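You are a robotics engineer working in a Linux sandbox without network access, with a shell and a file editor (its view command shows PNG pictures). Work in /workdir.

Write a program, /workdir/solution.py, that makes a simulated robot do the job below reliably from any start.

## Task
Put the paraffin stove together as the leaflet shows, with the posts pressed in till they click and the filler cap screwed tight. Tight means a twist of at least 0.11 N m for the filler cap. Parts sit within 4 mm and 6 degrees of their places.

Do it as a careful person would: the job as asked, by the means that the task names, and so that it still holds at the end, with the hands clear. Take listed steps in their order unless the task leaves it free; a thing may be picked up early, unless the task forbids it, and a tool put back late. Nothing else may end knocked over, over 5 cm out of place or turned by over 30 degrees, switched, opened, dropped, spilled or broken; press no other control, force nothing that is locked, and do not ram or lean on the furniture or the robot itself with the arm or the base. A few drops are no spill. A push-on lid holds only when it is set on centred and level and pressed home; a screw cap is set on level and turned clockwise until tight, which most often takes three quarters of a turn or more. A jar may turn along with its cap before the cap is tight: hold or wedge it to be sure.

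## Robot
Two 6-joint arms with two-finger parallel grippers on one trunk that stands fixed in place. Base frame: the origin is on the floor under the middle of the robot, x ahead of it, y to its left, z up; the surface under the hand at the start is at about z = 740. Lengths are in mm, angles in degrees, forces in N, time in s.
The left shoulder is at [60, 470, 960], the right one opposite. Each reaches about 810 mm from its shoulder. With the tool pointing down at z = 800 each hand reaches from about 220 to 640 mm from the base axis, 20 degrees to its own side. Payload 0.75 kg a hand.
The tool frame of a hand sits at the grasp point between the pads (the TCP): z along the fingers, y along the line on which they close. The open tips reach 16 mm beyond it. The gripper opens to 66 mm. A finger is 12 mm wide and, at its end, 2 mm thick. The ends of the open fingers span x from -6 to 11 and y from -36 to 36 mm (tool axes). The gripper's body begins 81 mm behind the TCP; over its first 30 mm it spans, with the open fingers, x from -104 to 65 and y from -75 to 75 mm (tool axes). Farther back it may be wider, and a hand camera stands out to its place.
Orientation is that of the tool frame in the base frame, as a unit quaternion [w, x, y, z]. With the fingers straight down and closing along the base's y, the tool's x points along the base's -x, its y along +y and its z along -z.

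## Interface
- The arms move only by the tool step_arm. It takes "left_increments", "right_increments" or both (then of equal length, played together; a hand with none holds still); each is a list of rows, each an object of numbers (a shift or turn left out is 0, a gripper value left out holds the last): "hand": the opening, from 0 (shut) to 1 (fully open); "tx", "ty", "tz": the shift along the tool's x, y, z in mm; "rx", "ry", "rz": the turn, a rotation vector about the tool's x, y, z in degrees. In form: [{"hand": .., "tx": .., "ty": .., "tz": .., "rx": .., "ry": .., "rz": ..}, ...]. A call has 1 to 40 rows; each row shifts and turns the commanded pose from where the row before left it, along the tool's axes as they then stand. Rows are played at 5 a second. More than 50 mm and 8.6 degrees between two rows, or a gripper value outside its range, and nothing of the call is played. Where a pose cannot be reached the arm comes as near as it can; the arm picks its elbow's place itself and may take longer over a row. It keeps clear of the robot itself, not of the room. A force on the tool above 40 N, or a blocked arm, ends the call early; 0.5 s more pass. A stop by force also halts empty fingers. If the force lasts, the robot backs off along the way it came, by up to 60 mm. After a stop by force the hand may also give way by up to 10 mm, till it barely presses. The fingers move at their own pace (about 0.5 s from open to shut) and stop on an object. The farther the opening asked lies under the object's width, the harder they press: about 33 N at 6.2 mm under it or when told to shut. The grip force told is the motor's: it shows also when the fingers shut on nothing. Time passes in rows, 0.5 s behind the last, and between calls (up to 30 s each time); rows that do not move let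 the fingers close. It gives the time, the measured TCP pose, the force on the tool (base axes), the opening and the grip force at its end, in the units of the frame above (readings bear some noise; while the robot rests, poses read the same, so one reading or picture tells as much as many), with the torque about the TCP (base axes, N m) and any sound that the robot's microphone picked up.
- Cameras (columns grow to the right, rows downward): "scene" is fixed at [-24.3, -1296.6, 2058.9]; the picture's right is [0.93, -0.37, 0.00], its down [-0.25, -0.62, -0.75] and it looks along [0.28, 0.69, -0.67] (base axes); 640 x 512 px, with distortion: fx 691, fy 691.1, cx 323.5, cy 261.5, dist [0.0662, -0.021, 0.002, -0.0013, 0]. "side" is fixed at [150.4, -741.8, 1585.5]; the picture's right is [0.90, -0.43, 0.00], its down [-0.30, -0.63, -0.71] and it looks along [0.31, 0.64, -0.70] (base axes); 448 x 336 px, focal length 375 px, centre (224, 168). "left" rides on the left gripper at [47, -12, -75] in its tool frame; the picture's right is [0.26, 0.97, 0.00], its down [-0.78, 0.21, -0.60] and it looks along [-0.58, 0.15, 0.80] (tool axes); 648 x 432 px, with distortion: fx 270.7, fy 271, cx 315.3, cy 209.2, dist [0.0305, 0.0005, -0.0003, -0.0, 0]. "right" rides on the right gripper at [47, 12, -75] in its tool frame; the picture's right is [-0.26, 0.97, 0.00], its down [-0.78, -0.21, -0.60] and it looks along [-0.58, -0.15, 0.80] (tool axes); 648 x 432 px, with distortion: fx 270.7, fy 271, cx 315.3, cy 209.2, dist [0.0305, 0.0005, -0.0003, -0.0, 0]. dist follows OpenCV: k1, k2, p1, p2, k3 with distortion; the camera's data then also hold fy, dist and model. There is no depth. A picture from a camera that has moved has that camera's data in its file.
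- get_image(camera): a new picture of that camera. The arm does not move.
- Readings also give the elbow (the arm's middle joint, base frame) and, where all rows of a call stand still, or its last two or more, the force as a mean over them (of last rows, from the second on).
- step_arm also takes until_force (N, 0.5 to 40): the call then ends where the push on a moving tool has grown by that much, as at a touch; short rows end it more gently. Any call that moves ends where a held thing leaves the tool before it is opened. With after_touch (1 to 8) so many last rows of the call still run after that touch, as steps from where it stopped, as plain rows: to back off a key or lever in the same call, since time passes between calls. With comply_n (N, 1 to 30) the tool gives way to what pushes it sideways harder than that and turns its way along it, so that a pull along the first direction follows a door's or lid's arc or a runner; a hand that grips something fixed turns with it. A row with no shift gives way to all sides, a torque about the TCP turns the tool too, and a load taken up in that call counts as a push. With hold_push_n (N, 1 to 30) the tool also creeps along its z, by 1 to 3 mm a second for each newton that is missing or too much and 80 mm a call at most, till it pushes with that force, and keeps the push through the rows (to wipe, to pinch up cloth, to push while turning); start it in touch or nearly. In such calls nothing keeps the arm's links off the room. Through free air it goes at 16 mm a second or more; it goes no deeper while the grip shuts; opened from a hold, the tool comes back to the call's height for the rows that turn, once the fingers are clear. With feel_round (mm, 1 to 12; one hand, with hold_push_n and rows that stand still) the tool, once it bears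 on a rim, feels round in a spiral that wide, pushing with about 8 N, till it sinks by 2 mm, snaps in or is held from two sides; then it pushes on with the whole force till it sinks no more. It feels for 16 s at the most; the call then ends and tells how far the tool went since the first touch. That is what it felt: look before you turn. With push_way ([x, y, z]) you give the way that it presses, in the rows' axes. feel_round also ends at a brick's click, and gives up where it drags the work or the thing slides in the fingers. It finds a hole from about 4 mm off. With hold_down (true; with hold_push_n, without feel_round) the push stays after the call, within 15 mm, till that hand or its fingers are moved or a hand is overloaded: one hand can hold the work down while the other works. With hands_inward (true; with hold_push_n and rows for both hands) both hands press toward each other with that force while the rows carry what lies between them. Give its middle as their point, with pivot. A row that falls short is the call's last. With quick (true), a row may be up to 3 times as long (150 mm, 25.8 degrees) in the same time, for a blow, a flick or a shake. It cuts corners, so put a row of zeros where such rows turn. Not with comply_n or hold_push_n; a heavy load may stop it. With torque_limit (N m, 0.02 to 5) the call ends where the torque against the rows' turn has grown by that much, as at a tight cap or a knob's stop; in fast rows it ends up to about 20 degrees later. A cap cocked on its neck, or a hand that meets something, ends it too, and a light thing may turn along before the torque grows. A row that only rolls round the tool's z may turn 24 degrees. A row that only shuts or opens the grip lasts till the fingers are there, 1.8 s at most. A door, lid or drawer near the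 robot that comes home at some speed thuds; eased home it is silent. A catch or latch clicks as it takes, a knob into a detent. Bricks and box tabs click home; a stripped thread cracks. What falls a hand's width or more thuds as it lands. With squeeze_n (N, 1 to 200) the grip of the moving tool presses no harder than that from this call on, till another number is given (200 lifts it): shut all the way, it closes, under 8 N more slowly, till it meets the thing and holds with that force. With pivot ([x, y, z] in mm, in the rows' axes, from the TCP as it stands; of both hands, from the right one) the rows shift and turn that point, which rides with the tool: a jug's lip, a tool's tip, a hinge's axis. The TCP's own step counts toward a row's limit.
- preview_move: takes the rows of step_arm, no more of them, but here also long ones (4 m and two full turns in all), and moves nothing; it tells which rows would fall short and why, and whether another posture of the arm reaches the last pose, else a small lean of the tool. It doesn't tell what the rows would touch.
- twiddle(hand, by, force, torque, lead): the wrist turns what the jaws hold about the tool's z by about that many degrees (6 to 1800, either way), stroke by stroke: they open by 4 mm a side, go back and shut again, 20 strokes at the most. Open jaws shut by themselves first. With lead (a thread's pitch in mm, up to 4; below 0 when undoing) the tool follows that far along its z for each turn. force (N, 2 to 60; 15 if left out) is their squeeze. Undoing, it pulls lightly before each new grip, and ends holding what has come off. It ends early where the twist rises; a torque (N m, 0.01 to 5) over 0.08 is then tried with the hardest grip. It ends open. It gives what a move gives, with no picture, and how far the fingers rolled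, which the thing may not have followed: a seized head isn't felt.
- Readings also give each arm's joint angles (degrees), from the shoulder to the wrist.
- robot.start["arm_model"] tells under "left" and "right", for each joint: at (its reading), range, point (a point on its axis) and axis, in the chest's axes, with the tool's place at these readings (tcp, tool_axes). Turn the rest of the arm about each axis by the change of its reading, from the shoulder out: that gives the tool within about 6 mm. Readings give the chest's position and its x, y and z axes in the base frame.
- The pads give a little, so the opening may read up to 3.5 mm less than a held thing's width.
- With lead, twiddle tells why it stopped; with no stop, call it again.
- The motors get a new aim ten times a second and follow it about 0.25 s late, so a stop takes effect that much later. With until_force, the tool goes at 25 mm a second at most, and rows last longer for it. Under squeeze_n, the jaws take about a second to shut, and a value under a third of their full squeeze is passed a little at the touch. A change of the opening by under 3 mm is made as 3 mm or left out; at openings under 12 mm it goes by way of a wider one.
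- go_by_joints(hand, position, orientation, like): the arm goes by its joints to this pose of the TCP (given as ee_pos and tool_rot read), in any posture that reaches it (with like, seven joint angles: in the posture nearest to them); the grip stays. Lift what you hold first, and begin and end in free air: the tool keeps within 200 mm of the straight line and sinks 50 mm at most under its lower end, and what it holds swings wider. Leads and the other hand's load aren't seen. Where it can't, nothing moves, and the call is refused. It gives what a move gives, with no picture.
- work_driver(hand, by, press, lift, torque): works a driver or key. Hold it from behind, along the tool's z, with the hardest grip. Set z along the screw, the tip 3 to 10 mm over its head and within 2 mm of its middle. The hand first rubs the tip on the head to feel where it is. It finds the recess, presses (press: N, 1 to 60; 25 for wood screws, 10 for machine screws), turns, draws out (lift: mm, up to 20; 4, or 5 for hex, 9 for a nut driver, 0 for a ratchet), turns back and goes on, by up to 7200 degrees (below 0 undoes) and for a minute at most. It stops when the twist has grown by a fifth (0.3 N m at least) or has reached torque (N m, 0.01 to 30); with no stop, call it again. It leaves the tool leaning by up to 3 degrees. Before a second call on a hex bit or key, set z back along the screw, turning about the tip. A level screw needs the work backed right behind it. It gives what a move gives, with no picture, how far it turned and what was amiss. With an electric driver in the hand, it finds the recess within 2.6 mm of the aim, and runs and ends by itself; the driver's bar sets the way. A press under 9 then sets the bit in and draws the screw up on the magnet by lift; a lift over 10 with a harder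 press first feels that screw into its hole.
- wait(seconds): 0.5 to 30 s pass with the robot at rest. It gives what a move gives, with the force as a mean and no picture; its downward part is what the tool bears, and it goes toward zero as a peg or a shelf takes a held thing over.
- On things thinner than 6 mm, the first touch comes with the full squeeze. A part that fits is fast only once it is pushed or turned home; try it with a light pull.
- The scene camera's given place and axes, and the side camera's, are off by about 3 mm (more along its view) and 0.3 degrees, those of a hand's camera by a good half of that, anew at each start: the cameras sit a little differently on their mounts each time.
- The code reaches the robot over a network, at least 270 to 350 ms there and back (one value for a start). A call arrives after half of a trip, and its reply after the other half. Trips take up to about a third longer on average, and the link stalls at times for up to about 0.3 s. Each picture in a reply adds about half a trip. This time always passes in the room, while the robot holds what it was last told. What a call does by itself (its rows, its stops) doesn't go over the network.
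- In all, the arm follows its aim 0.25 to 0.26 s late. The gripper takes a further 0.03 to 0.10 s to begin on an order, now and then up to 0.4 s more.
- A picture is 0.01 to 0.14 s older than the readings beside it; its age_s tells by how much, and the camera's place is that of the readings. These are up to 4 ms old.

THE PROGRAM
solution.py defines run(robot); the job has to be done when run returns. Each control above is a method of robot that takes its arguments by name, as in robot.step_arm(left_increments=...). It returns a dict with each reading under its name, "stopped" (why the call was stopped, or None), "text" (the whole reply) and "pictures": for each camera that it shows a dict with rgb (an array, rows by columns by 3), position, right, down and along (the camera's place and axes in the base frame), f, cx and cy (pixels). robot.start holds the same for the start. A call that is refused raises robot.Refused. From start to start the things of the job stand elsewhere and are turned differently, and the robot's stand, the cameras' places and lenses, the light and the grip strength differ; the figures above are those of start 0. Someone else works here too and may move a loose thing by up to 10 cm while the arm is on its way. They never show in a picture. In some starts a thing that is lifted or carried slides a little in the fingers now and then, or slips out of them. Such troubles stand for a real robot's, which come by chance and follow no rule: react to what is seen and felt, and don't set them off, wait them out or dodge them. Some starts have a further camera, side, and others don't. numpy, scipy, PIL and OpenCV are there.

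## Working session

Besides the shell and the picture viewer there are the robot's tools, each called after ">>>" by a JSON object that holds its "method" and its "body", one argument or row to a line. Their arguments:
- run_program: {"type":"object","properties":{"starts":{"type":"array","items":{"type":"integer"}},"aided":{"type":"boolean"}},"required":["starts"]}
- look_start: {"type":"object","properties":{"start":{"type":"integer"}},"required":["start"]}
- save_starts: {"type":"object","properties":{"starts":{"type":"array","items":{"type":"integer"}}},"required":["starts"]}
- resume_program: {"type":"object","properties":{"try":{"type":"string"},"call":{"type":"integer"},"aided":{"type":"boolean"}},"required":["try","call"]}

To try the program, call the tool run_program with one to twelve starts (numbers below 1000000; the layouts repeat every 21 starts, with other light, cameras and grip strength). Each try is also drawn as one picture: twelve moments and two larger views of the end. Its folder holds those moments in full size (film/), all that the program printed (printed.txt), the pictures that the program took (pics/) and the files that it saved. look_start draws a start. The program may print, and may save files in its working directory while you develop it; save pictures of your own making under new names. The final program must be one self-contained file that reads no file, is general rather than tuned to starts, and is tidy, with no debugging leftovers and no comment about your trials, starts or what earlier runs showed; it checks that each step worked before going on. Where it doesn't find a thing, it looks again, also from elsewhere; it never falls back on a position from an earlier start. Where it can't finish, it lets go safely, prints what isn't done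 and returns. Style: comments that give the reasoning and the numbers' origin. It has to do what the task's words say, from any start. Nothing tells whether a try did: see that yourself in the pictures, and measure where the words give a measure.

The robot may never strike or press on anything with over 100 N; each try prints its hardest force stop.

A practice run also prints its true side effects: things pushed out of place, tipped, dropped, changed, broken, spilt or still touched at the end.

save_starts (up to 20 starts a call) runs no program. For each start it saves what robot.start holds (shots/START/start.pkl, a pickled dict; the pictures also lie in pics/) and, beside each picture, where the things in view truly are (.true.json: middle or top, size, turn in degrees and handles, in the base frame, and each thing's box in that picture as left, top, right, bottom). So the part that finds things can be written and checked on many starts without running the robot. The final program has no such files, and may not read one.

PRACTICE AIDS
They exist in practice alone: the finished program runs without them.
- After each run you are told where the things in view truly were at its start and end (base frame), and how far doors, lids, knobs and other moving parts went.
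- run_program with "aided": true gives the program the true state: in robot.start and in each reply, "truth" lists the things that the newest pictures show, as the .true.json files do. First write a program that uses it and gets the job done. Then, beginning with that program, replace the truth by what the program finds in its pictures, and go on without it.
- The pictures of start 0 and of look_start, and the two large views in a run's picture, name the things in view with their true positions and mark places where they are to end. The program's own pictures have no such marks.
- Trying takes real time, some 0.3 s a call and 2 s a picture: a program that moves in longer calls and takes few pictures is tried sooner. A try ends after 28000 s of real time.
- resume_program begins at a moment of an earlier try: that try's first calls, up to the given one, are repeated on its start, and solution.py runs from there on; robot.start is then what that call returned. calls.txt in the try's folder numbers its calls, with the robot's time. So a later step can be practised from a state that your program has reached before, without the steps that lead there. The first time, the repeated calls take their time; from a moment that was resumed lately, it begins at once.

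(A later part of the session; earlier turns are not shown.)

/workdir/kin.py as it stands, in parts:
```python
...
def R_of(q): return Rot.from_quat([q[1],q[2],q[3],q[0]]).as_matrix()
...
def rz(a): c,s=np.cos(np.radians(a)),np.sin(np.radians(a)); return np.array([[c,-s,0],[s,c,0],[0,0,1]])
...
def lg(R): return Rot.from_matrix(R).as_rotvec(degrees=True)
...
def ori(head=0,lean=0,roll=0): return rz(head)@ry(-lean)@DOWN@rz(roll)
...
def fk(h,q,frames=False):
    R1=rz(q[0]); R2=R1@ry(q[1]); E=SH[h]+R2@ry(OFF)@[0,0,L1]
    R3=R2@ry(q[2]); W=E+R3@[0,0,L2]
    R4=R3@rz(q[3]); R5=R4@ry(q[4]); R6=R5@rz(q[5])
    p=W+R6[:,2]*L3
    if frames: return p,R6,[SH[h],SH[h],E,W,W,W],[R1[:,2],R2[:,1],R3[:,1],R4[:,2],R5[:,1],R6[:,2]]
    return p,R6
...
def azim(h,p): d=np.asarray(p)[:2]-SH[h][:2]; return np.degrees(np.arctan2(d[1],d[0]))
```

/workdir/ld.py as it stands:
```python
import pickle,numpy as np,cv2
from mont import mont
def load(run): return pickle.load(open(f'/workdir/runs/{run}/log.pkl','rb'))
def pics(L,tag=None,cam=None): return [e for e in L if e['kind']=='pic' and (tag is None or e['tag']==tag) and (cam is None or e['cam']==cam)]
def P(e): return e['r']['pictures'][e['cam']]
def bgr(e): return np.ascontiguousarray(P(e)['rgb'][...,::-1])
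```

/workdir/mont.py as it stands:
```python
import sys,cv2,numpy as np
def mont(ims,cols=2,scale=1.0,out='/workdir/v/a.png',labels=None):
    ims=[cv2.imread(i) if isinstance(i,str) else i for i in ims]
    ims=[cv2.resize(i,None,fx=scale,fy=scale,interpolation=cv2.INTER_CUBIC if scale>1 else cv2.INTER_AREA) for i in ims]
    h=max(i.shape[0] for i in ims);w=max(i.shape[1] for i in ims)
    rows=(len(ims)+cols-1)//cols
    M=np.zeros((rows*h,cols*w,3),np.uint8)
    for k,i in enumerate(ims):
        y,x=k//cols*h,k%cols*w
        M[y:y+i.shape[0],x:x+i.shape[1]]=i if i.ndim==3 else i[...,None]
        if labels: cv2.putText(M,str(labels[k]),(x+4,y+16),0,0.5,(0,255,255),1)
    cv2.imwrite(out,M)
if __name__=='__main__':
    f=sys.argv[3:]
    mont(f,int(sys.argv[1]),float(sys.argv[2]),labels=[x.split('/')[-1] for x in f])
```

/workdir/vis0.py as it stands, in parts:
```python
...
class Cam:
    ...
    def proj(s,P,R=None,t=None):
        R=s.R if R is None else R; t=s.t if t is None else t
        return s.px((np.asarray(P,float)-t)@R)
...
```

View /workdir/v/a.png

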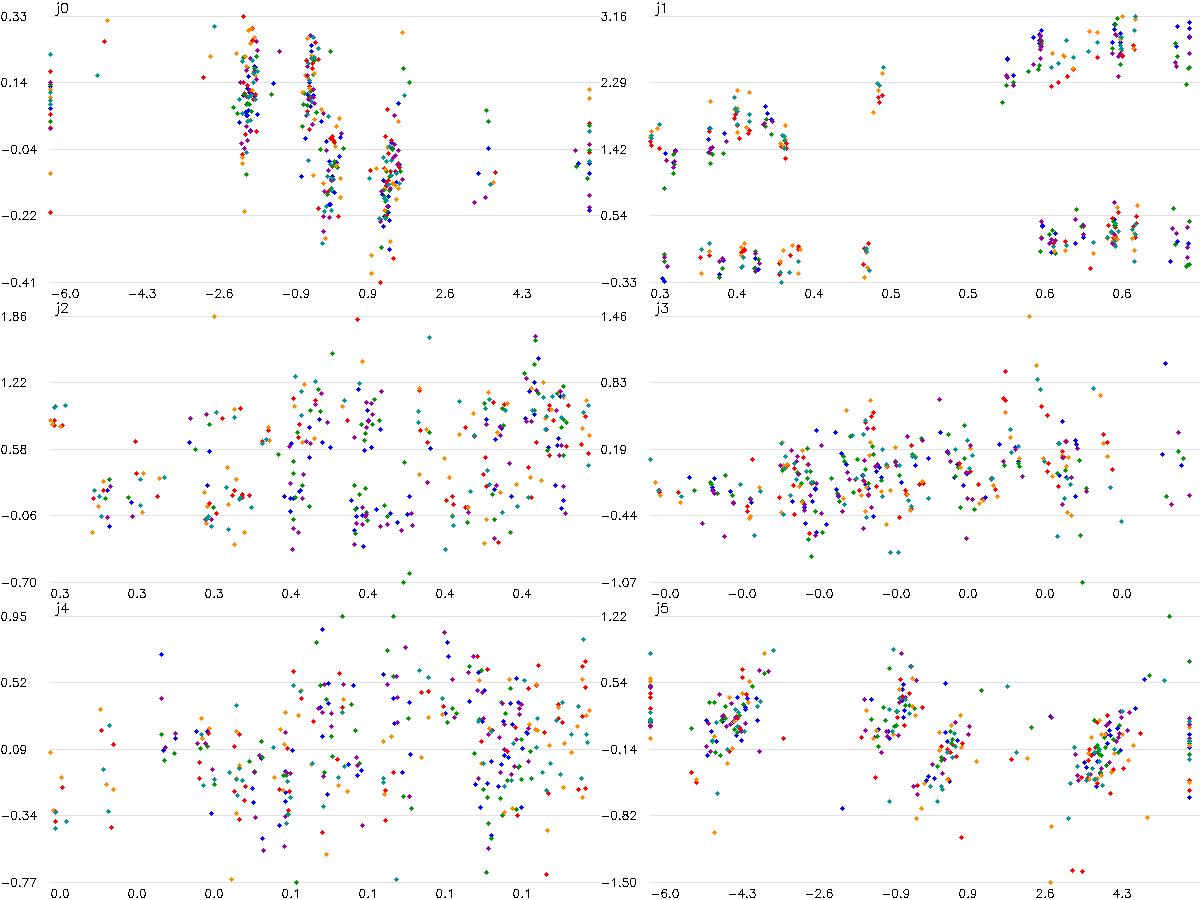

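```bash
cd /workdir && cat > t18.py <<'E'
from ld import *
from kin import *
np.set_printoptions(precision=2,suppress=True,linewidth=200)
D=pickle.load(open('v/fr.pkl','rb'))
g=np.array([d['g'] for d in D]); lag=np.array([d['lag'] for d in D]); dq=np.array([d['dq'] for d in D]); lev=np.array([d['lev'] for d in D]); kind=np.array([d['kind'] for d in D]); Q=np.array([d['q'] for d in D])
dc=np.array([d['dc'] for d in D])
res=np.zeros_like(lag); m=(np.abs(dc)>.2).all(1)
for j in range(6):
    s=np.sign(dc[:,j])
    X=np.c_[-s]
    if j==1: f=(lev[:,1,0]*.35+lev[:,1,1]*.5+lev[:,1,2]*.15); X=np.c_[s*0+1,X,f,-s*f]
    if j==2: f=lev[:,2,1]*.7+lev[:,2,2]*.3; X=np.c_[X,f]
    if j in(3,4): f=lev[:,j,2]; X=np.c_[X,f]
    w=np.linalg.lstsq(X[m],lag[m,j],rcond=None)[0]; res[:,j]=lag[:,j]-X@w; print(j,w,res[m,j].std())
C=[]
for q,r in zip(Q,res):
    p,R=fk('right',q); p2,R2=fk('right',q+r); A=rz(q[0]).T
    C.append([*(A@(p2-p)),*(A@lg(R2@R.T))])
C=np.array(C); print('cart sd',C[m].std(0)); print(np.corrcoef(res[m].T)); print(np.corrcoef(C[m].T))
for k in ('big','small','on'): print(k,C[m&(kind==k)].std(0))
for i in np.where(g==1)[0][:24]: print(kind[i],C[i],dc[i])
L=load('010_start3')
for i,e in enumerate(L):
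    if e['kind']=='pic':
        h=e['h']; p=e['p']; nx=[a for a in L[i:] if a['kind']=='wait'][0]; pv=[a for a in L[:i] if a['kind']!='pic'][-1]
        Rc=np.array([p['right'],p['down'],p['along']]).T
        for a in(pv,nx):
            R=R_of(a['r'][h+'_tool_rot']); print(h,R.T@(p['position']-np.array(a['r'][h+'_ee_pos'])),lg(R.T@Rc),end=' | ')
        print()
E
python3 t18.py
```

```text
0 [0.11] 0.10216018260986727
1 [0.05 0.47 3.36 1.78] 0.1745648576805469
2 [0.4  1.57] 0.26300019605008074
3 [0.12 4.61] 0.27998096895611313
4 [0.2 1.1] 0.2476184951526387
5 [0.19] 0.32552605409650276
cart sd [0.7  0.64 1.06 0.14 0.18 0.15]
[[ 1.    0.15 -0.02 -0.67  0.01  0.72]
 [ 0.15  1.   -0.75 -0.07  0.43  0.12]
 [-0.02 -0.75  1.    0.04 -0.74 -0.06]
 [-0.67 -0.07  0.04  1.   -0.04 -0.84]
 [ 0.01  0.43 -0.74 -0.04  1.    0.05]
 [ 0.72  0.12 -0.06 -0.84  0.05  1.  ]]
[[ 1.    0.03  0.12  0.03 -0.31 -0.09]
 [ 0.03  1.   -0.22  0.19  0.11  0.11]
 [ 0.12 -0.22  1.   -0.02 -0.52 -0.05]
 [ 0.03  0.19 -0.02  1.    0.02 -0.16]
 [-0.31  0.11 -0.52  0.02  1.    0.  ]
 [-0.09  0.11 -0.05 -0.16  0.    1.  ]]
big [0.65 0.68 0.82 0.16 0.14 0.14]
small [0.72 0.68 1.09 0.13 0.17 0.15]
on [0.69 0.55 1.12 0.15 0.21 0.16]
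big [ 0.55  0.66 -0.58  0.12  0.2   0.09] [  1.42  41.75 -37.88   4.88 -24.97 -19.54]
small [ 0.62 -0.83  0.94  0.01 -0.3   0.3 ] [-1.76 -4.84 -4.4  -4.4   4.4  -4.4 ]
small [ 0.81 -0.17 -1.18 -0.14  0.19 -0.05] [ 1.76  4.84  4.4   4.4  -4.4   4.4 ]
on [ 0.02  0.82 -0.57 -0.06 -0.06  0.05] [ 0.24  0.66  0.6   0.6  -0.6   0.6 ]
small [ 0.61  0.96  1.54 -0.13 -0.12  0.01] [-1.76 -4.84 -4.4  -4.4   4.4  -4.4 ]
on [ 0.57 -0.41  2.86 -0.33 -0.16 -0.14] [-0.24 -0.66 -0.6  -0.6   0.6  -0.6 ]
big [-0.2   0.65 -0.47  0.01  0.04 -0.13] [ -4.9  -37.68  53.86   0.98   3.87  17.36]
small [ 0.71  0.73  0.35 -0.05 -0.22 -0.13] [-1.76 -4.84  4.4   4.4   4.4  -4.4 ]
small [ 0.05  0.61  0.41 -0.09  0.19 -0.03] [ 1.76  4.84 -4.4  -4.4  -4.4   4.4 ]
on [ 0.15  0.32 -0.16  0.21  0.13  0.09] [ 0.24  0.66 -0.6  -0.6  -0.6   0.6 ]
small [ 0.65  0.09  1.1   0.23 -0.2  -0.11] [-1.76 -4.84  4.4   4.4   4.4  -4.4 ]
on [-0.02 -0.02  0.45 -0.2   0.12  0.21] [-0.24 -0.66  0.6   0.6   0.6  -0.6 ]
big [ 0.61  0.05  0.02  0.07 -0.03 -0.14] [  4.2   51.89 -63.66  -1.89  -4.21  -6.18]
small [-0.08  0.24 -0.64  0.04 -0.07 -0.08] [ 1.76  4.84 -4.4   4.4   4.4   4.4 ]
small [-0.27 -0.48  1.02 -0.22  0.02  0.06] [-1.76 -4.84  4.4  -4.4  -4.4  -4.4 ]
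on [-0.49  0.33  0.17  0.14  0.13 -0.16] [-0.24 -0.66  0.6  -0.6  -0.6  -0.6 ]
small [ 0.72 -0.14 -0.86 -0.12 -0.02  0.21] [ 1.76  4.84 -4.4   4.4   4.4   4.4 ]
on [ 0.69  0.27 -0.43  0.04 -0.07 -0.08] [ 0.24  0.66 -0.6   0.6   0.6   0.6 ]
big [ 0.17 -0.05  0.55  0.1  -0.28 -0.04] [ -6.78 -41.51  49.5   -8.96  12.18   2.19]
small [ 0.61 -0.93 -0.41 -0.06 -0.1   0.09] [ 1.76  4.84 -4.4  -4.4   4.4   4.4 ]
small [-0.22 -0.1  -0.11 -0.04  0.02  0.14] [-1.76 -4.84  4.4   4.4  -4.4  -4.4 ]
on [ 0.13  0.12  0.25 -0.22 -0.13 -0.01] [-0.24 -0.66  0.6   0.6  -0.6  -0.6 ]
small [ 0.14 -0.52  0.01 -0.2   0.03  0.15] [ 1.76  4.84 -4.4  -4.4   4.4   4.4 ]
on [ 0.63 -0.52 -0.11 -0.06 -0.11 -0.02] [ 0.24  0.66 -0.6  -0.6   0.6   0.6 ]
left [ 46.86 -12.38 -75.43] [-31.21 -23.91  72.61] | left [ 47.13 -12.53 -75.49] [-31.13 -23.82  72.62] | 
right [ 47.79  12.38 -75.42] [-25.75 -33.52 100.9 ] | right [ 48.47  12.85 -74.46] [-25.68 -33.25 100.88] | 
left [ 46.77 -12.46 -75.29] [-31.22 -24.02  72.53] | left [ 47.48 -12.65 -74.71] [-31.03 -23.83  72.55] | 
right [ 47.62  12.24 -74.51] [-25.9  -33.37 100.76] | right [ 48.03  12.25 -74.33] [-25.81 -33.27 100.78] | 
left [ 46.68 -12.49 -75.46] [-31.19 -23.94  72.49] | left [ 46.62 -12.44 -74.93] [-31.19 -23.94  72.49] | 
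right [ 48.05  12.31 -74.57] [-25.73 -33.34 100.88] | right [ 47.32  12.08 -75.26] [-25.82 -33.26 100.93] | 
left [ 47.19 -12.69 -75.23] [-31.2  -23.93  72.57] | left [ 47.79 -12.46 -74.48] [-31.16 -23.75  72.49] | 
right [ 47.43  12.23 -75.59] [-25.65 -33.41 100.94] | right [ 48.49  12.2  -74.89] [-25.55 -33.33 100.95] | 
```

```bash
cd /workdir && cat > solution.py <<'E'
import sys; sys.path.insert(0,'/workdir')
from dev import *
def quat(R): x,y,z,w=Rot.from_matrix(R).as_quat(); return [w,x,y,z]
def run(robot):
    h='left'; p=np.array([500,60,960.]); R=ori(azim(h,p),42)
    robot.go_by_joints(hand='right',position=[330,-380,1000],orientation=quat(ori(20,0)))
    robot.go_by_joints(hand=h,position=list(p+[0,0,40]),orientation=quat(R))
    A=rz(azim(h,p)).T; LOG=[]
    def step(tag,rows):
        r=robot.step_arm(left_increments=rows); pc=robot.get_image(camera=h)['pictures'][h]
        Rc=np.array([pc['right'],pc['down'],pc['along']]).T
        LOG.append((tag,np.array(r[h+'_ee_pos']),R_of(r[h+'_tool_rot']),np.array(pc['position']),Rc,r[h+'_joint angles'],r[h+'_elbow']))
    d=R.T@[0,0,-1]; T=lambda v:dict(zip(('tx','ty','tz'),v))
    step('down',[T(d*10)]*4); step('relax',[T(-d*9)])
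    for k in range(5): step('zero',[dict(tx=0.)])
    for k in range(6): step('tiny t',[dict(ty=.01)])
    for k in range(6): step('tiny r',[dict(rz=.01)])
    for k in range(8): step('y 1mm',[dict(ty=1.)])
    for k in range(8): step('y -1mm +2 still',[dict(ty=-1.),dict(tx=0.),dict(tx=0.)])
    for k in range(8): step('down 4',[T(d*4)])
    pickle.dump(LOG,open('log.pkl','wb'))
E
cat > t19.py <<'E'
from ld import *
from kin import *
np.set_printoptions(precision=2,suppress=True,linewidth=200)
L=load('011_start0'); A=rz(azim('left',[500,60])).T
pos=np.array([47.3,-12.7,-75]); z=np.array([0,0,-10])-pos; z/=np.linalg.norm(z); x=np.cross([0,0,-1],z); x/=np.linalg.norm(x); x*=np.sign(x[1]); M=np.c_[x,np.cross(z,x),z]
a=L[1]
for e in L:
    U,_,V=np.linalg.svd(e[4]); Rt=U@V@M.T; pt=e[3]-Rt@pos
    print(f'{e[0]:16}',A@(e[1]-a[1]),A@lg(e[2]@a[2].T),'cam',A@(pt-a[1]),A@lg(Rt@a[2].T),np.array(e[5])[[0,1,3,4,5,6]])
E
```

```text
(no output)
```

>>> {"method": "run_program", "body": {
  "starts": [0],
  "aided": true
}}

```text
start 0: the program ran to its end; ended at 79 s after 88 calls; force stops 0; side effects: none; picture: runs/011_start0/film.png
truly, at the start (base frame, mm): stove tank middle [494.0, 38.0, 790.0], turned -94.0 degrees; wick middle [569.0, 321.0, 803.0], turned -96.0 degrees; wick middle [565.0, 287.0, 803.0], turned -96.0 degrees; wick middle [562.0, 253.0, 803.0], turned -96.0 degrees; wick middle [559.0, 219.0, 803.0], turned -96.0 degrees; wick middle [604.0, 317.0, 803.0], turned -96.0 degrees; wick middle [601.0, 283.0, 803.0], turned -96.0 degrees; wick middle [598.0, 249.0, 803.0], turned -96.0 degrees; wick middle [594.0, 216.0, 803.0], turned -96.0 degrees; narrow sleeve middle [385.0, -161.0, 780.0], turned -94.0 degrees; wide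 sleeve middle [548.0, -320.0, 780.0], turned -76.0 degrees; heat jacket middle [544.0, -176.0, 780.0], turned -90.0 degrees; flame spreader middle [292.0, -81.0, 752.0], turned -85.0 degrees; drip plate middle [366.0, 308.0, 748.0], turned -89.0 degrees; pot support middle [359.0, -334.0, 756.0], turned -92.0 degrees; post middle [622.0, 465.0, 814.0], turned -95.0 degrees
truly, at the end (base frame, mm): stove tank middle [494.0, 38.0, 790.0], turned -94.0 degrees; wick middle [569.0, 321.0, 803.0], turned -96.0 degrees; wick middle [565.0, 287.0, 803.0], turned -96.0 degrees; wick middle [562.0, 253.0, 803.0], turned -96.0 degrees; wick middle [559.0, 219.0, 803.0], turned -96.0 degrees; wick middle [604.0, 317.0, 803.0], turned -96.0 degrees; wick middle [601.0, 283.0, 803.0], turned -96.0 degrees; wick middle [598.0, 249.0, 803.0], turned -96.0 degrees; wick middle [594.0, 216.0, 803.0], turned -96.0 degrees; narrow sleeve middle [385.0, -161.0, 780.0], turned -94.0 degrees; wide sleeve middle [548.0, -320.0, 780.0], turned -76.0 degrees; heat jacket middle [544.0, -176.0, 780.0], turned -90.0 degrees; flame spreader middle [292.0, -81.0, 752.0], turned -85.0 degrees; drip plate middle [366.0, 308.0, 748.0], turned -89.0 degrees; pot support middle [359.0, -334.0, 756.0], turned -92.0 degrees; post middle [622.0, 465.0, 814.0], turned -95.0 degrees
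```

```bash
cd /workdir && python3 t19.py
```

```text
down             [ 2.05 -0.    2.3 ] [ 0.08 -0.79 -0.1 ] cam [ 2.2  -0.39  2.24] [ 0.2  -0.48 -0.27] [43.  25.9 83.   0.1 29.8 -0.2]
relax            [0. 0. 0.] [0. 0. 0.] cam [ 0.03 -0.48  0.26] [ 0.13  0.37 -0.22] [43.  25.9 83.   0.1 30.5 -0.1]
zero             [0.5  0.19 0.8 ] [0. 0. 0.] cam [ 0.26 -0.43  0.63] [ 0.13  0.33 -0.22] [43.  25.9 82.9  0.1 30.6 -0.1]
zero             [0.64 0.19 1.1 ] [0. 0. 0.] cam [ 0.77 -0.21  0.96] [ 0.14  0.31 -0.21] [43.  25.9 82.8  0.1 30.6 -0.1]
zero             [0.78 0.04 1.4 ] [0. 0. 0.] cam [ 0.92 -0.22  1.19] [ 0.14  0.29 -0.21] [43.  25.9 82.8  0.1 30.7 -0.1]
zero             [0.92 0.04 1.6 ] [0. 0. 0.] cam [ 1.07 -0.22  1.32] [ 0.13  0.27 -0.21] [43.  26.  82.7  0.1 30.7 -0.1]
zero             [0.99 0.11 1.7 ] [0. 0. 0.] cam [ 1.22 -0.23  1.44] [ 0.13  0.26 -0.21] [43.  26.  82.7  0.1 30.7 -0.1]
tiny t           [1.06 0.03 1.8 ] [0. 0. 0.] cam [ 1.22 -0.23  1.55] [ 0.13  0.25 -0.21] [43.  26.  82.7  0.2 30.7 -0.1]
tiny t           [1.14 0.1  1.8 ] [0. 0. 0.] cam [ 1.37 -0.23  1.55] [ 0.13  0.25 -0.2 ] [43.  26.  82.6  0.2 30.7 -0.1]
tiny t           [1.2  0.03 1.9 ] [0. 0. 0.] cam [ 1.37 -0.23  1.55] [ 0.12  0.25 -0.2 ] [43.  26.  82.6  0.2 30.7 -0.1]
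tiny t           [1.28 0.1  1.9 ] [0. 0. 0.] cam [ 1.37 -0.23  1.55] [ 0.12  0.25 -0.2 ] [43.  26.  82.6  0.2 30.7 -0.1]
tiny t           [1.28 0.1  1.9 ] [0. 0. 0.] cam [ 1.5  -0.24  1.54] [ 0.12  0.25 -0.2 ] [43.  26.  82.6  0.2 30.7 -0.1]
tiny t           [1.35 0.02 1.9 ] [-0.09 -0.08 -0.08] cam [ 1.5  -0.24  1.54] [ 0.12  0.25 -0.2 ] [43.  26.  82.6  0.2 30.8 -0.1]
tiny r           [1.35 0.02 1.8 ] [-0.09 -0.08 -0.08] cam [ 1.5  -0.24  1.53] [ 0.11  0.26 -0.2 ] [43.  26.  82.6  0.2 30.8 -0.1]
tiny r           [1.35 0.02 1.8 ] [-0.09 -0.08 -0.08] cam [ 1.5  -0.24  1.52] [ 0.11  0.26 -0.2 ] [43.  26.  82.6  0.2 30.8 -0.1]
tiny r           [1.35 0.02 1.8 ] [-0.09 -0.08 -0.08] cam [ 1.49 -0.24  1.51] [ 0.11  0.27 -0.2 ] [43.  26.  82.6  0.2 30.8 -0.1]
tiny r           [1.42 0.09 1.7 ] [-0.09 -0.08 -0.08] cam [ 1.49 -0.24  1.4 ] [ 0.11  0.28 -0.2 ] [43.  26.  82.6  0.2 30.8 -0.1]
tiny r           [1.42 0.09 1.7 ] [-0.09 -0.08 -0.08] cam [ 1.49 -0.24  1.39] [ 0.11  0.29 -0.2 ] [43.  26.  82.5  0.2 30.8 -0.1]
tiny r           [1.42 0.09 1.6 ] [-0.1  -0.04 -0.04] cam [ 1.48 -0.24  1.28] [ 0.11  0.29 -0.2 ] [43.  26.1 82.5  0.2 30.8 -0.1]
y 1mm            [1.42 0.09 1.5 ] [-0.1  -0.04 -0.04] cam [ 1.55 -0.17  1.34] [ 0.09  0.31 -0.19] [43.  26.1 82.5  0.2 30.8 -0.1]
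y 1mm            [1.57 0.37 1.3 ] [-0.    0.11 -0.11] cam [1.58 0.12 1.34] [ 0.09  0.32 -0.28] [42.9 26.1 82.5  0.4 30.8 -0.4]
y 1mm            [1.73 0.79 1.4 ] [-0.05 -0.06 -0.18] cam [1.52 0.37 1.36] [ 0.11  0.3  -0.27] [42.8 26.1 82.5  0.5 30.8 -0.5]
y 1mm            [1.5  2.35 1.3 ] [-0.04  0.1  -0.01] cam [1.5  2.02 1.36] [ 0.08  0.3  -0.25] [42.6 26.1 82.5  0.7 30.8 -0.8]
y 1mm            [1.47 3.56 1.1 ] [-0.04  0.1  -0.01] cam [1.59 3.1  0.91] [ 0.09  0.34 -0.23] [42.5 26.1 82.5  0.8 30.8 -1. ]
y 1mm            [1.28 4.06 0.8 ] [-0.04  0.1  -0.01] cam [1.48 4.24 0.67] [ 0.09  0.36 -0.22] [42.5 26.1 82.5  0.9 30.8 -1.2]
y 1mm            [1.3  4.77 1.  ] [-0.04  0.1  -0.01] cam [1.43 4.87 0.66] [ 0.09  0.37 -0.23] [42.3 26.1 82.5  1.1 30.8 -1.4]
y 1mm            [1.31 6.96 0.6 ] [-0.04  0.1  -0.01] cam [1.35 6.56 0.66] [ 0.09  0.37 -0.24] [42.1 26.1 82.5  1.4 30.8 -1.8]
y -1mm +2 still  [1.38 7.03 0.7 ] [-0.04  0.1  -0.01] cam [1.42 6.64 0.77] [ 0.1   0.36 -0.23] [42.1 26.1 82.5  1.4 30.8 -1.8]
y -1mm +2 still  [1.39 7.17 0.7 ] [0.06 0.02 0.14] cam [1.4  6.79 0.67] [ 0.13  0.37 -0.14] [42.1 26.1 82.5  1.2 30.8 -1.6]
y -1mm +2 still  [1.36 6.32 0.7 ] [0.06 0.02 0.14] cam [1.15 5.75 0.77] [ 0.13  0.37 -0.13] [42.2 26.1 82.5  1.  30.8 -1.4]
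y -1mm +2 still  [1.6  5.32 0.9 ] [0.06 0.02 0.14] cam [1.32 4.83 0.54] [ 0.15  0.39 -0.14] [42.3 26.1 82.5  0.9 30.8 -1.2]
y -1mm +2 still  [1.29 4.48 0.8 ] [0.06 0.02 0.14] cam [1.58 3.95 0.77] [ 0.13  0.37 -0.14] [42.4 26.1 82.5  0.7 30.8 -1. ]
y -1mm +2 still  [1.46 3.42 0.7 ] [0.06 0.02 0.14] cam [1.27 3.11 0.86] [ 0.15  0.38 -0.15] [42.6 26.1 82.5  0.6 30.8 -0.8]
y -1mm +2 still  [1.49 2.07 0.9 ] [-0.04  0.1  -0.01] cam [1.37 1.65 0.77] [ 0.15  0.37 -0.18] [42.7 26.1 82.5  0.4 30.8 -0.5]
y -1mm +2 still  [1.45 0.94 1.  ] [-0.04  0.1  -0.01] cam [1.47 0.5  0.85] [ 0.13  0.38 -0.18] [42.9 26.1 82.5  0.3 30.8 -0.3]
down 4           [1.65 0.72 0.6 ] [ 0.05 -0.14 -0.02] cam [1.7  0.31 0.05] [ 0.12  0.18 -0.21] [42.9 26.1 82.7  0.3 30.4 -0.3]
down 4           [ 1.86  0.5  -0.8 ] [ 0.03 -0.38 -0.03] cam [ 1.82  0.28 -0.97] [ 0.14 -0.07 -0.24] [42.9 26.1 83.   0.3 29.9 -0.3]
down 4           [ 2.28  0.34 -1.2 ] [ 0.03 -0.77  0.04] cam [ 2.27  0.11 -2.11] [ 0.14 -0.45 -0.25] [42.9 26.1 83.3  0.3 29.2 -0.4]
down 4           [ 2.42  0.34 -4.4 ] [ 0.03 -0.77  0.04] cam [ 2.63  0.   -5.6 ] [ 0.13 -0.46 -0.26] [42.9 26.4 83.6  0.3 28.6 -0.3]
down 4           [ 2.35  0.41 -9.7 ] [ 0.03 -0.77  0.04] cam [ 2.54 -0.05 -9.75] [ 0.12 -0.43 -0.25] [42.9 26.7 84.   0.3 28.  -0.3]
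down 4           [  2.49   0.41 -13.1 ] [ 0.03 -0.77  0.04] cam [  2.35  -0.26 -13.66] [ 0.11 -0.49 -0.25] [42.9 26.9 84.4  0.3 27.3 -0.3]
down 4           [  2.55   0.19 -17.5 ] [ 0.03 -0.77  0.04] cam [  2.55  -0.01 -17.91] [ 0.14 -0.46 -0.23] [42.9 27.3 84.7  0.3 26.6 -0.3]
down 4           [  2.42   0.34 -20.6 ] [ 0.03 -0.77  0.04] cam [  2.69  -0.19 -20.9 ] [ 0.13 -0.46 -0.24] [42.9 27.5 84.9  0.3 26.2 -0.3]
```

```bash
cd /workdir
mkdir -p src && cat > src/a_geo.py <<'E'
import cv2
import numpy as np
from numpy.linalg import inv, norm
from scipy.spatial.transform import Rotation


class Trouble(Exception):
    """A step did not work out."""


# ---------------------------------------------------------------- poses (4x4; mm, degrees)

def shift(x=0.0, y=0.0, z=0.0):
    pose = np.eye(4)
    pose[:3, 3] = x, y, z
    return pose


def turn(axis, angle):
    c, s = np.cos(np.radians(angle)), np.sin(np.radians(angle))
    i, j = {'x': (1, 2), 'y': (2, 0), 'z': (0, 1)}[axis]
    pose = np.eye(4)
    pose[i, i], pose[i, j], pose[j, i], pose[j, j] = c, -s, s, c
    return pose


def to_pose(six):
    """The pose of a shift and a rotation vector."""
    pose = shift(*six[:3])
    pose[:3, :3] = cv2.Rodrigues(np.radians(six[3:]))[0]
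    return pose


def to_six(pose):
    return np.r_[pose[:3, 3], Rotation.from_matrix(pose[:3, :3]).as_rotvec(degrees=True)]


def apply(pose, points):
    return np.asarray(points, float) @ pose[:3, :3].T + pose[:3, 3]


def polar(radius, angle, z=0.0):
    return np.array([radius * np.cos(np.radians(angle)), radius * np.sin(np.radians(angle)), z])


def bearing(vector):
    return np.degrees(np.arctan2(vector[1], vector[0]))


def wrap(angle, period=360.0):
    return (angle + period / 2) % period - period / 2


def tilt(pose):
    return np.degrees(np.arccos(np.clip(pose[2, 2], -1, 1)))


def pointing(place, heading, lean=0.0, roll=0.0):
    """A tool pose: fingers down, then leant so that their tips swing toward the heading."""
    return shift(*place) @ turn('z', heading) @ turn('y', 180 - lean) @ turn('z', roll)


# ---------------------------------------------------------------- shapes

TABLE, GREEN, BLACK, BRASS, RED, WHITE, WOOD, STEEL, MESH = range(9)


class Shape:
    """A body made of turned pieces (material, axis, profile of radius and height) and of
    upright boxes (material, pose of the middle, half sizes)."""

    def __init__(self, lathes=(), boxes=()):
        self.lathes, self.boxes = list(lathes), list(boxes)
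        # Flat rings get a trace of slope, so that one formula serves for every cone.
        self.cones = np.array([(axis[0], axis[1], r0, z0, r1, z1 if z1 != z0 else z0 + 0.01, material)
                               for material, axis, profile in self.lathes
                               for (r0, z0), (r1, z1) in zip(profile, profile[1:])]).reshape(-1, 7)
        self.rings = np.array(sorted({(axis[0], axis[1], r, z) for _, axis, profile in self.lathes
                                      for r, z in profile if r > 0})).reshape(-1, 4)
        corners = [apply(pose, np.multiply(half, (a, b, c))) for _, pose, half in self.boxes
                   for a in (-1, 1) for b in (-1, 1) for c in (-1, 1)]
        spans = np.array([(np.hypot(x, y) + r, z) for x, y, r, z in self.rings]
                         + [(np.hypot(x, y), z) for x, y, z in corners])
        self.radius, self.top = spans.max(0)
        self.middle = np.array([0, 0, (self.top + spans[:, 1].min()) / 2])
        self.bound = np.hypot(spans[:, 0], spans[:, 1] - self.middle[2]).max()

    def cast(self, eye, rays):
        """How far each unit ray from the eye goes till it meets the body, and what it meets."""
        depth, material = np.full(len(rays), np.inf), np.zeros(len(rays), int)
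        near = norm(np.cross(rays, self.middle - eye), axis=1) < self.bound
        rays, hits, kinds = rays[near], [], []
        x, y, r0, z0, r1, z1, cone_material = self.cones.T
        slope = (r1 - r0) / (z1 - z0)
        ex, ey, er = eye[0] - x, eye[1] - y, r0 + slope * (eye[2] - z0)
        dx, dy, dz = rays.T[:, :, None]
        a = dx ** 2 + dy ** 2 - (slope * dz) ** 2
        b = dx * ex + dy * ey - slope * dz * er
        with np.errstate(invalid='ignore', divide='ignore'):
            root = np.sqrt(b * b - a * (ex ** 2 + ey ** 2 - er ** 2))
            for t in ((-b - root) / a, (-b + root) / a):
                z = eye[2] + t * dz
                hits.append(np.where((t > 0) & ((z - z0) * (z - z1) <= 0), t, np.inf))
                kinds += list(cone_material)
            for box_material, pose, half in self.boxes:
                start, way = apply(inv(pose), eye), rays @ pose[:3, :3]
                t = np.stack([(half - start) / way, (np.negative(half) - start) / way])
                enter, leave = t.min(0).max(1), t.max(0).min(1)
                hits.append(np.where((enter > 0) & (enter < leave), enter, np.inf)[:, None])
                kinds.append(box_material)
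        hits = np.hstack(hits)
        depth[near], material[near] = hits.min(1), np.array(kinds)[hits.argmin(1)]
        return depth, material

    def outline(self, eye, step):
        """Points, about a step apart, and their tangents on all lines that may show as edges."""
        points, tangents, lines = [], [], []
        for x, y, r, z in self.rings:
            angle = np.linspace(0, 2 * np.pi, int(np.clip(2 * np.pi * r / step, 12, 110)), endpoint=False)
            c, s = np.cos(angle), np.sin(angle)
            points.append(np.c_[x + r * c, y + r * s, z + 0 * c])
            tangents.append(np.c_[-s, c, 0 * c])
        for x, y, r0, z0, r1, z1, _ in self.cones:
            toward = eye[:2] - (x, y)
            cosine = (r0 + (r1 - r0) / (z1 - z0) * (eye[2] - z0)) / max(norm(toward), 1e-6)
            if abs(cosine) < 1 and abs(z1 - z0) > 3:
                for side in (-1, 1):
                    angle = bearing(toward) + side * np.degrees(np.arccos(cosine))
                    lines.append((polar(r0, angle, z0) + (x, y, 0), polar(r1, angle, z1) + (x, y, 0)))
        for _, pose, half in self.boxes:
            for axis in range(3):
                for a, b in ((1, 1), (1, -1), (-1, 1), (-1, -1)):
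                    lines.append([apply(pose, np.roll((end, a, b), axis) * half) for end in (-1, 1)])
        for start, end in lines:
            length = norm(end - start)
            count = max(1, int(length / step))
            points.append(start + (np.arange(count)[:, None] + 0.5) / count * (end - start))
            tangents.append(np.tile((end - start) / length, (count, 1)))
        return np.vstack(points), np.vstack(tangents)
E
cat > src/b_parts.py <<'E'
# The parts, measured in hand-camera pictures. Each has its origin under its middle; the tank's x
# points away from the filler neck, at the far socket.
AXIS = (0, 0)
TUBES = [polar(38, 22.5 + 45 * k, 101) for k in range(8)]
SOCKETS = [polar(98, 120 * k, 73) for k in range(3)]
NECK = polar(95.3, 180, 70)
DECK = 92.0


def sleeve_shape(material, outer):
    return Shape([(material, AXIS, [(outer - 2, 0), (outer, 0), (outer, 80), (outer - 2, 80), (outer - 2, 0)])])


def wick_pieces(axis=AXIS, foot=0.0):
    return [(STEEL, axis, [(0, foot), (4, foot), (4, foot + 84)]),
            (WHITE, axis, [(4, foot + 84), (4, foot + 114), (0, foot + 114)])]


def post_pieces(axis=AXIS, foot=0.0):
    return [(STEEL, axis, [(0, foot), (5, foot), (5, foot + 127), (3, foot + 127), (3, foot + 134), (0, foot + 137)])]


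TANK = Shape(
    [(GREEN, AXIS, [(120, 0), (120, 44), (117, 50.5), (113, 55), (50, 62), (50, 88.5)]),
     (BLACK, AXIS, [(50, 88.5), (70.6, 88.5), (70.6, 98.5), (68.7, 99.4), (67.3, 96), (67.3, DECK), (27, DECK),
                    (22.2, 101.4), (0, 101.4)]),
     (GREEN, NECK, [(13, 55), (13, 68)]), (BRASS, NECK, [(13, 68), (13, 70), (11, 70)]),
     (BLACK, NECK, [(11, 70), (0, 69)])]
    + [(BRASS, tube, [(6.55, DECK), (6.55, 101), (4.4, 101)]) for tube in TUBES]
    + [(BLACK, tube, [(4.4, 101), (0, 99)]) for tube in TUBES]
    + [(STEEL, socket, [(9, 55), (9, 73), (5.3, 73)]) for socket in SOCKETS]
    + [(BLACK, socket, [(5.3, 73), (0, 71)]) for socket in SOCKETS])
CAP = Shape([(RED, AXIS, [(0, 0), (16, 0), (16, 14), (0, 14)])])
WICK = Shape(wick_pieces())
POST = Shape(post_pieces())
NARROW, WIDE, JACKET = sleeve_shape(MESH, 29), sleeve_shape(MESH, 48), sleeve_shape(GREEN, 66)
SPREADER = Shape([(BLACK, AXIS, [(0, 0), (25, 0), (25, 6), (30.5, 6), (30.5, 9.5), (7, 9.5)]),
                  (BRASS, AXIS, [(7, 9.5), (7, 24), (0, 24)])])
PLATE = Shape([(GREEN, AXIS, [(68, 3), (68, 0), (111, 0), (117, 17), (115, 17), (110, 3), (68, 3)])]
              + [(TABLE, polar(98, 120 * k), [(4, 3.1), (0, 3.1)]) for k in range(3)])
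SUPPORT = Shape([(BLACK, AXIS, [(83, 0), (92, 0), (92, 8), (83, 8), (83, 0)])],
                [(BLACK, turn('z', 45 + 90 * k) @ shift(r, 0, z), half) for k in range(4)
                 for r, z, half in ((62, 25, (29, 3, 7)), (87.5, 13, (4.5, 5, 5)))])
WICK_HOLES = [np.array([x, y, 6.0]) for x in (-18, 18) for y in (-51, -17, 17, 51)]
POST_HOLES = [np.array([0, y, 6.0]) for y in (-34, 0, 34)]


def rack_shape(half, pieces, holes):
    return Shape([piece for hole in holes for piece in pieces(hole, hole[2])], [(WOOD, shift(z=half[2]), half)])
E
cat > build.py <<'E'
import glob
open('/workdir/stove.py','w').write('\n\n'.join(open(f).read().rstrip('\n')+'\n' for f in sorted(glob.glob('/workdir/src/*.py'))))
E
python3 build.py; cat t14.py | head -50; python3 -c "
import pickle,vis0
V=pickle.load(open('v/views.pkl','rb')); print(type(V)); 
x=V if isinstance(V,list) else list(V.items()); print(len(x),x[0] if isinstance(V,list) else (x[0][0],type(x[0][1])))"
```

```text
from ld import *; from vis0 import *
def lev(h,q):
    p,R,O,A=fk(h,q,True); c=O[3]+R[:,2]*90
    ms=[(1,.8,(O[1]+O[2])/2),(2,.8,(O[2]+O[3])/2),(5,.9,c)]
    return np.array([sum(A[j]@np.cross(c-O[j],[0,0,-9.81e-3*m]) for l,m,c in ms if l>=j) for j in range(6)])
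for run in ('009_start0','009_start3','009_start7'):
  L=load(run)
  for h in SH:
    M=[e for e in L if e['kind']=='move' and e['h']==h]; X=[]
    for a,b in zip(M,M[1:]):
        (p0,R0),(p1,R1)=a['cmd'][h],b['cmd'][h]; qc=ik(h,p1,R1)
        d=np.linalg.norm(p1-p0)
        if d<20: continue
        f=1-.15; qp=ik(h,p0+(p1-p0)*f,R0@rv(lg(R0.T@R1)*f))
        if qp is None or qc is None: continue
        X.append((qc-qp,q_of(h,b['r'][h+'_joint angles'])-qc,lev(h,qc),qc))
    dq,e,t,q=map(np.array,zip(*X)); o=f'{run[4:]} {h:5s}'
    for j in range(6):
        k=abs(dq[:,j])>.5; s=np.sign(dq[k,j]); A=np.c_[s*0+1,-s,t[k,j],-s*abs(t[k,j])] if j in(1,2) else np.c_[s*0+1,-s]
        r=least_squares(lambda x:A@x-e[k,j],np.zeros(A.shape[1]),loss='soft_l1',f_scale=.2); o+=f' |{r.x}{np.std(r.fun):.2f}'
    print(o)
print(t.mean(0),t.std(0))
<class 'list'>
253 <vis0.Cam object at 0x7ff1c119e900>
```

```bash
cd /workdir && python3 -c "
import pickle,vis0,numpy as np
V=pickle.load(open('v/views.pkl','rb')); print({k:(v if np.size(v)<20 else np.shape(v)) for k,v in V[30].__dict__.items()}); print([(i,v.tag) for i,v in enumerate(V) if v.tag not in('tank','finger')])"; grep -n "views.pkl" *.py
```

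```text
{'rgb': (432, 648, 3), 'im': None, 'f': array([270.7, 271. ]), 'c': array([315.3, 209.2]), 'k': array([ 0.03,  0.  , -0.  , -0.  ,  0.  ]), 'R': array([[ 0.87,  0.28,  0.41],
       [ 0.49, -0.55, -0.68],
       [ 0.04,  0.79, -0.61]]), 't': array([ 386.59,  223.71, 1070.74]), 'K': array([[270.7,   0. , 315.3],
       [  0. , 271. , 209.2],
       [  0. ,   0. ,   1. ]]), 'tag': 'tank', 'run': '009_start0', 'h': 'left', 'truth': [{'name': 'stove tank', 'centre': [494.0, 38.0, 790.0], 'size': [240.0, 240.0, 101.0], 'yaw': -94.0, 'tilt': 0, 'foot_top_z': [740.0, 841.0]}, {'name': 'wick', 'centre': [569.0, 321.0, 803.0], 'size': [8.0, 8.0, 114.0], 'yaw': -96.0, 'tilt': 0, 'foot_top_z': [746.0, 860.0]}, {'name': 'wick', 'centre': [565.0, 287.0, 803.0], 'size': [8.0, 8.0, 114.0], 'yaw': -96.0, 'tilt': 0, 'foot_top_z': [746.0, 860.0]}, {'name': 'wick', 'centre': [562.0, 253.0, 803.0], 'size': [8.0, 8.0, 114.0], 'yaw': -96.0, 'tilt': 0, 'foot_top_z': [746.0, 860.0]}, {'name': 'wick', 'centre': [559.0, 219.0, 803.0], 'size': [8.0, 8.0, 114.0], 'yaw': -96.0, 'tilt': 0, 'foot_top_z': [746.0, 860.0]}, {'name': 'wick', 'centre': [604.0, 317.0, 803.0], 'size': [8.0, 8.0, 114.0], 'yaw': -96.0, 'tilt': 0, 'foot_top_z': [746.0, 860.0]}, {'name': 'wick', 'centre': [601.0, 283.0, 803.0], 'size': [8.0, 8.0, 114.0], 'yaw': -96.0, 'tilt': 0, 'foot_top_z': [746.0, 860.0]}, {'name': 'wick', 'centre': [598.0, 249.0, 803.0], 'size': [8.0, 8.0, 114.0], 'yaw': -96.0, 'tilt': 0, 'foot_top_z': [746.0, 860.0]}, {'name': 'wick', 'centre': [594.0, 216.0, 803.0], 'size': [8.0, 8.0, 114.0], 'yaw': -96.0, 'tilt': 0, 'foot_top_z': [746.0, 860.0]}, {'name': 'narrow sleeve', 'centre': [385.0, -161.0, 780.0], 'size': [58.0, 58.0, 80.0], 'yaw': -94.0, 'tilt': 0, 'foot_top_z': [740.0, 820.0]}, {'name':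 'wide sleeve', 'centre': [548.0, -320.0, 780.0], 'size': [96.0, 96.0, 80.0], 'yaw': -76.0, 'tilt': 0, 'foot_top_z': [740.0, 820.0]}, {'name': 'heat jacket', 'centre': [544.0, -176.0, 780.0], 'size': [132.0, 132.0, 80.0], 'yaw': -90.0, 'tilt': 0, 'foot_top_z': [740.0, 820.0]}, {'name': 'flame spreader', 'centre': [292.0, -81.0, 752.0], 'size': [61.0, 61.0, 24.0], 'yaw': -85.0, 'tilt': 0, 'foot_top_z': [740.0, 764.0]}, {'name': 'drip plate', 'centre': [366.0, 308.0, 748.0], 'size': [234.0, 234.0, 17.0], 'yaw': -89.0, 'tilt': 0, 'foot_top_z': [740.0, 757.0]}, {'name': 'pot support', 'centre': [359.0, -334.0, 756.0], 'size': [186.0, 186.0, 32.0], 'yaw': -92.0, 'tilt': 0, 'foot_top_z': [740.0, 772.0]}, {'name': 'post', 'centre': [622.0, 465.0, 814.0], 'size': [10.0, 10.0, 137.0], 'yaw': -95.0, 'tilt': 0, 'foot_top_z': [746.0, 883.0]}], 'op': 65.8, 'x': array([-1.87,  0.37, -0.26,  4.53, -1.85,  2.36, -0.39,  0.11, -0.  , -0.62,  1.49,  2.62, -3.06,  0.68, -0.48, -0.85])}
[(31, 'drip plate'), (32, 'drip plate'), (33, 'drip plate'), (34, 'wicks'), (35, 'wicks'), (36, 'wicks'), (37, 'post'), (38, 'post'), (70, 'heat jacket'), (71, 'heat jacket'), (72, 'heat jacket'), (73, 'wide sleeve'), (74, 'wide sleeve'), (75, 'wide sleeve'), (76, 'narrow sleeve'), (77, 'narrow sleeve'), (78, 'narrow sleeve'), (79, 'flame spreader'), (80, 'flame spreader'), (81, 'flame spreader'), (82, 'pot support'), (83, 'pot support'), (84, 'pot support'), (116, 'drip plate'), (117, 'drip plate'), (118, 'drip plate'), (119, 'wicks'), (120, 'wicks'), (121, 'post'), (122, 'post'), (154, 'heat jacket'), (155, 'heat jacket'), (156, 'heat jacket'), (157, 'wide sleeve'), (158, 'wide sleeve'), (159, 'wide sleeve'), (160, 'narrow sleeve'), (161, 'narrow sleeve'), (162, 'narrow sleeve'), (163, 'flame spreader'), (164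, 'flame spreader'), (165, 'flame spreader'), (166, 'pot support'), (167, 'pot support'), (168, 'pot support'), (200, 'drip plate'), (201, 'drip plate'), (202, 'drip plate'), (203, 'wicks'), (204, 'wicks'), (205, 'post'), (206, 'post'), (238, 'heat jacket'), (239, 'heat jacket'), (240, 'heat jacket'), (241, 'wide sleeve'), (242, 'wide sleeve'), (243, 'wide sleeve'), (244, 'narrow sleeve'), (245, 'narrow sleeve'), (246, 'narrow sleeve'), (247, 'flame spreader'), (248, 'flame spreader'), (249, 'flame spreader'), (250, 'pot support'), (251, 'pot support'), (252, 'pot support')]
t8.py:25:pickle.dump(V,open('v/views.pkl','wb'))
t9.py:2:V=pickle.load(open('v/views.pkl','rb'))
```

```bash
cd /workdir && cat > ov.py <<'E'
import pickle,vis0,numpy as np,cv2
from mont import mont
import stove as S
V=pickle.load(open('v/views.pkl','rb'))
def things(tr):
    out={}; T={t['name']:t for t in tr}
    for n,s in (('stove tank',S.TANK),('narrow sleeve',S.NARROW),('wide sleeve',S.WIDE),('heat jacket',S.JACKET),('flame spreader',S.SPREADER),('drip plate',S.PLATE),('pot support',S.SUPPORT)):
        if n in T: t=T[n]; out[n]=(s,S.shift(*t['centre'][:2],740)@S.turn('z',t['yaw']+90))
    w=[t for t in tr if t['name']=='wick']
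    if len(w)==8: out['wicks']=(S.rack_shape(S.WICK_RACK if hasattr(S,'WICK_RACK') else (34,68,20),S.wick_pieces,S.WICK_HOLES),S.shift(*np.mean([t['centre'][:2] for t in w],0),740)@S.turn('z',w[0]['yaw']+90))
    if 'post' in T: t=T['post']; out['post']=(S.rack_shape(S.POST_RACK if hasattr(S,'POST_RACK') else (17,51,20),S.post_pieces,S.POST_HOLES),S.shift(*t['centre'][:2],740)@S.turn('z',t['yaw']+90)@S.shift(0,-S.POST_HOLES[2][1]))
    return out
def crop(v,shape,T,size=420,draw=True,centre=None,rad=None):
    eye=S.apply(S.inv(T),v.t); P,_=shape.outline(eye,2.5)
    d=P-eye; r=np.linalg.norm(d,axis=1); dep,_=shape.cast(eye,d/r[:,None]); uv=v.proj(S.apply(T,P[dep>r-1.5]))
    if centre is None: c=(uv.max(0)+uv.min(0))/2; hw=(uv.max(0)-uv.min(0)).max()/2*1.12+4
    else: c=v.proj(S.apply(T,centre)); hw=rad*270/np.linalg.norm(eye-centre)
    k=size/2/hw; M=np.array([[k,0,size/2-k*c[0]],[0,k,size/2-k*c[1]]])
    im=cv2.warpAffine(np.ascontiguousarray(v.rgb[...,::-1]),M,(size,size),flags=cv2.INTER_CUBIC)
    if draw:
        for u in uv@M[:,:2].T+M[:,2]:
            if abs(u).max()<3000: cv2.circle(im,(int(u[0]*16),int(u[1]*16)),12,(255,0,255),-1,cv2.LINE_AA,4)
    return im
if __name__=='__main__':
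    ims=[];lab=[]
    for i,n in ((34,'wicks'),(35,'wicks'),(203,'wicks'),(34,'post'),(37,'post'),(121,'post'),(206,'post'),(119,'wicks'),(119,'post')):
        ims.append(crop(V[i],*things(V[i].truth)[n])); lab.append(f'{i} {n}')
    mont(ims,3,labels=lab)
E
python3 ov.py
```

```text
(no output)
```

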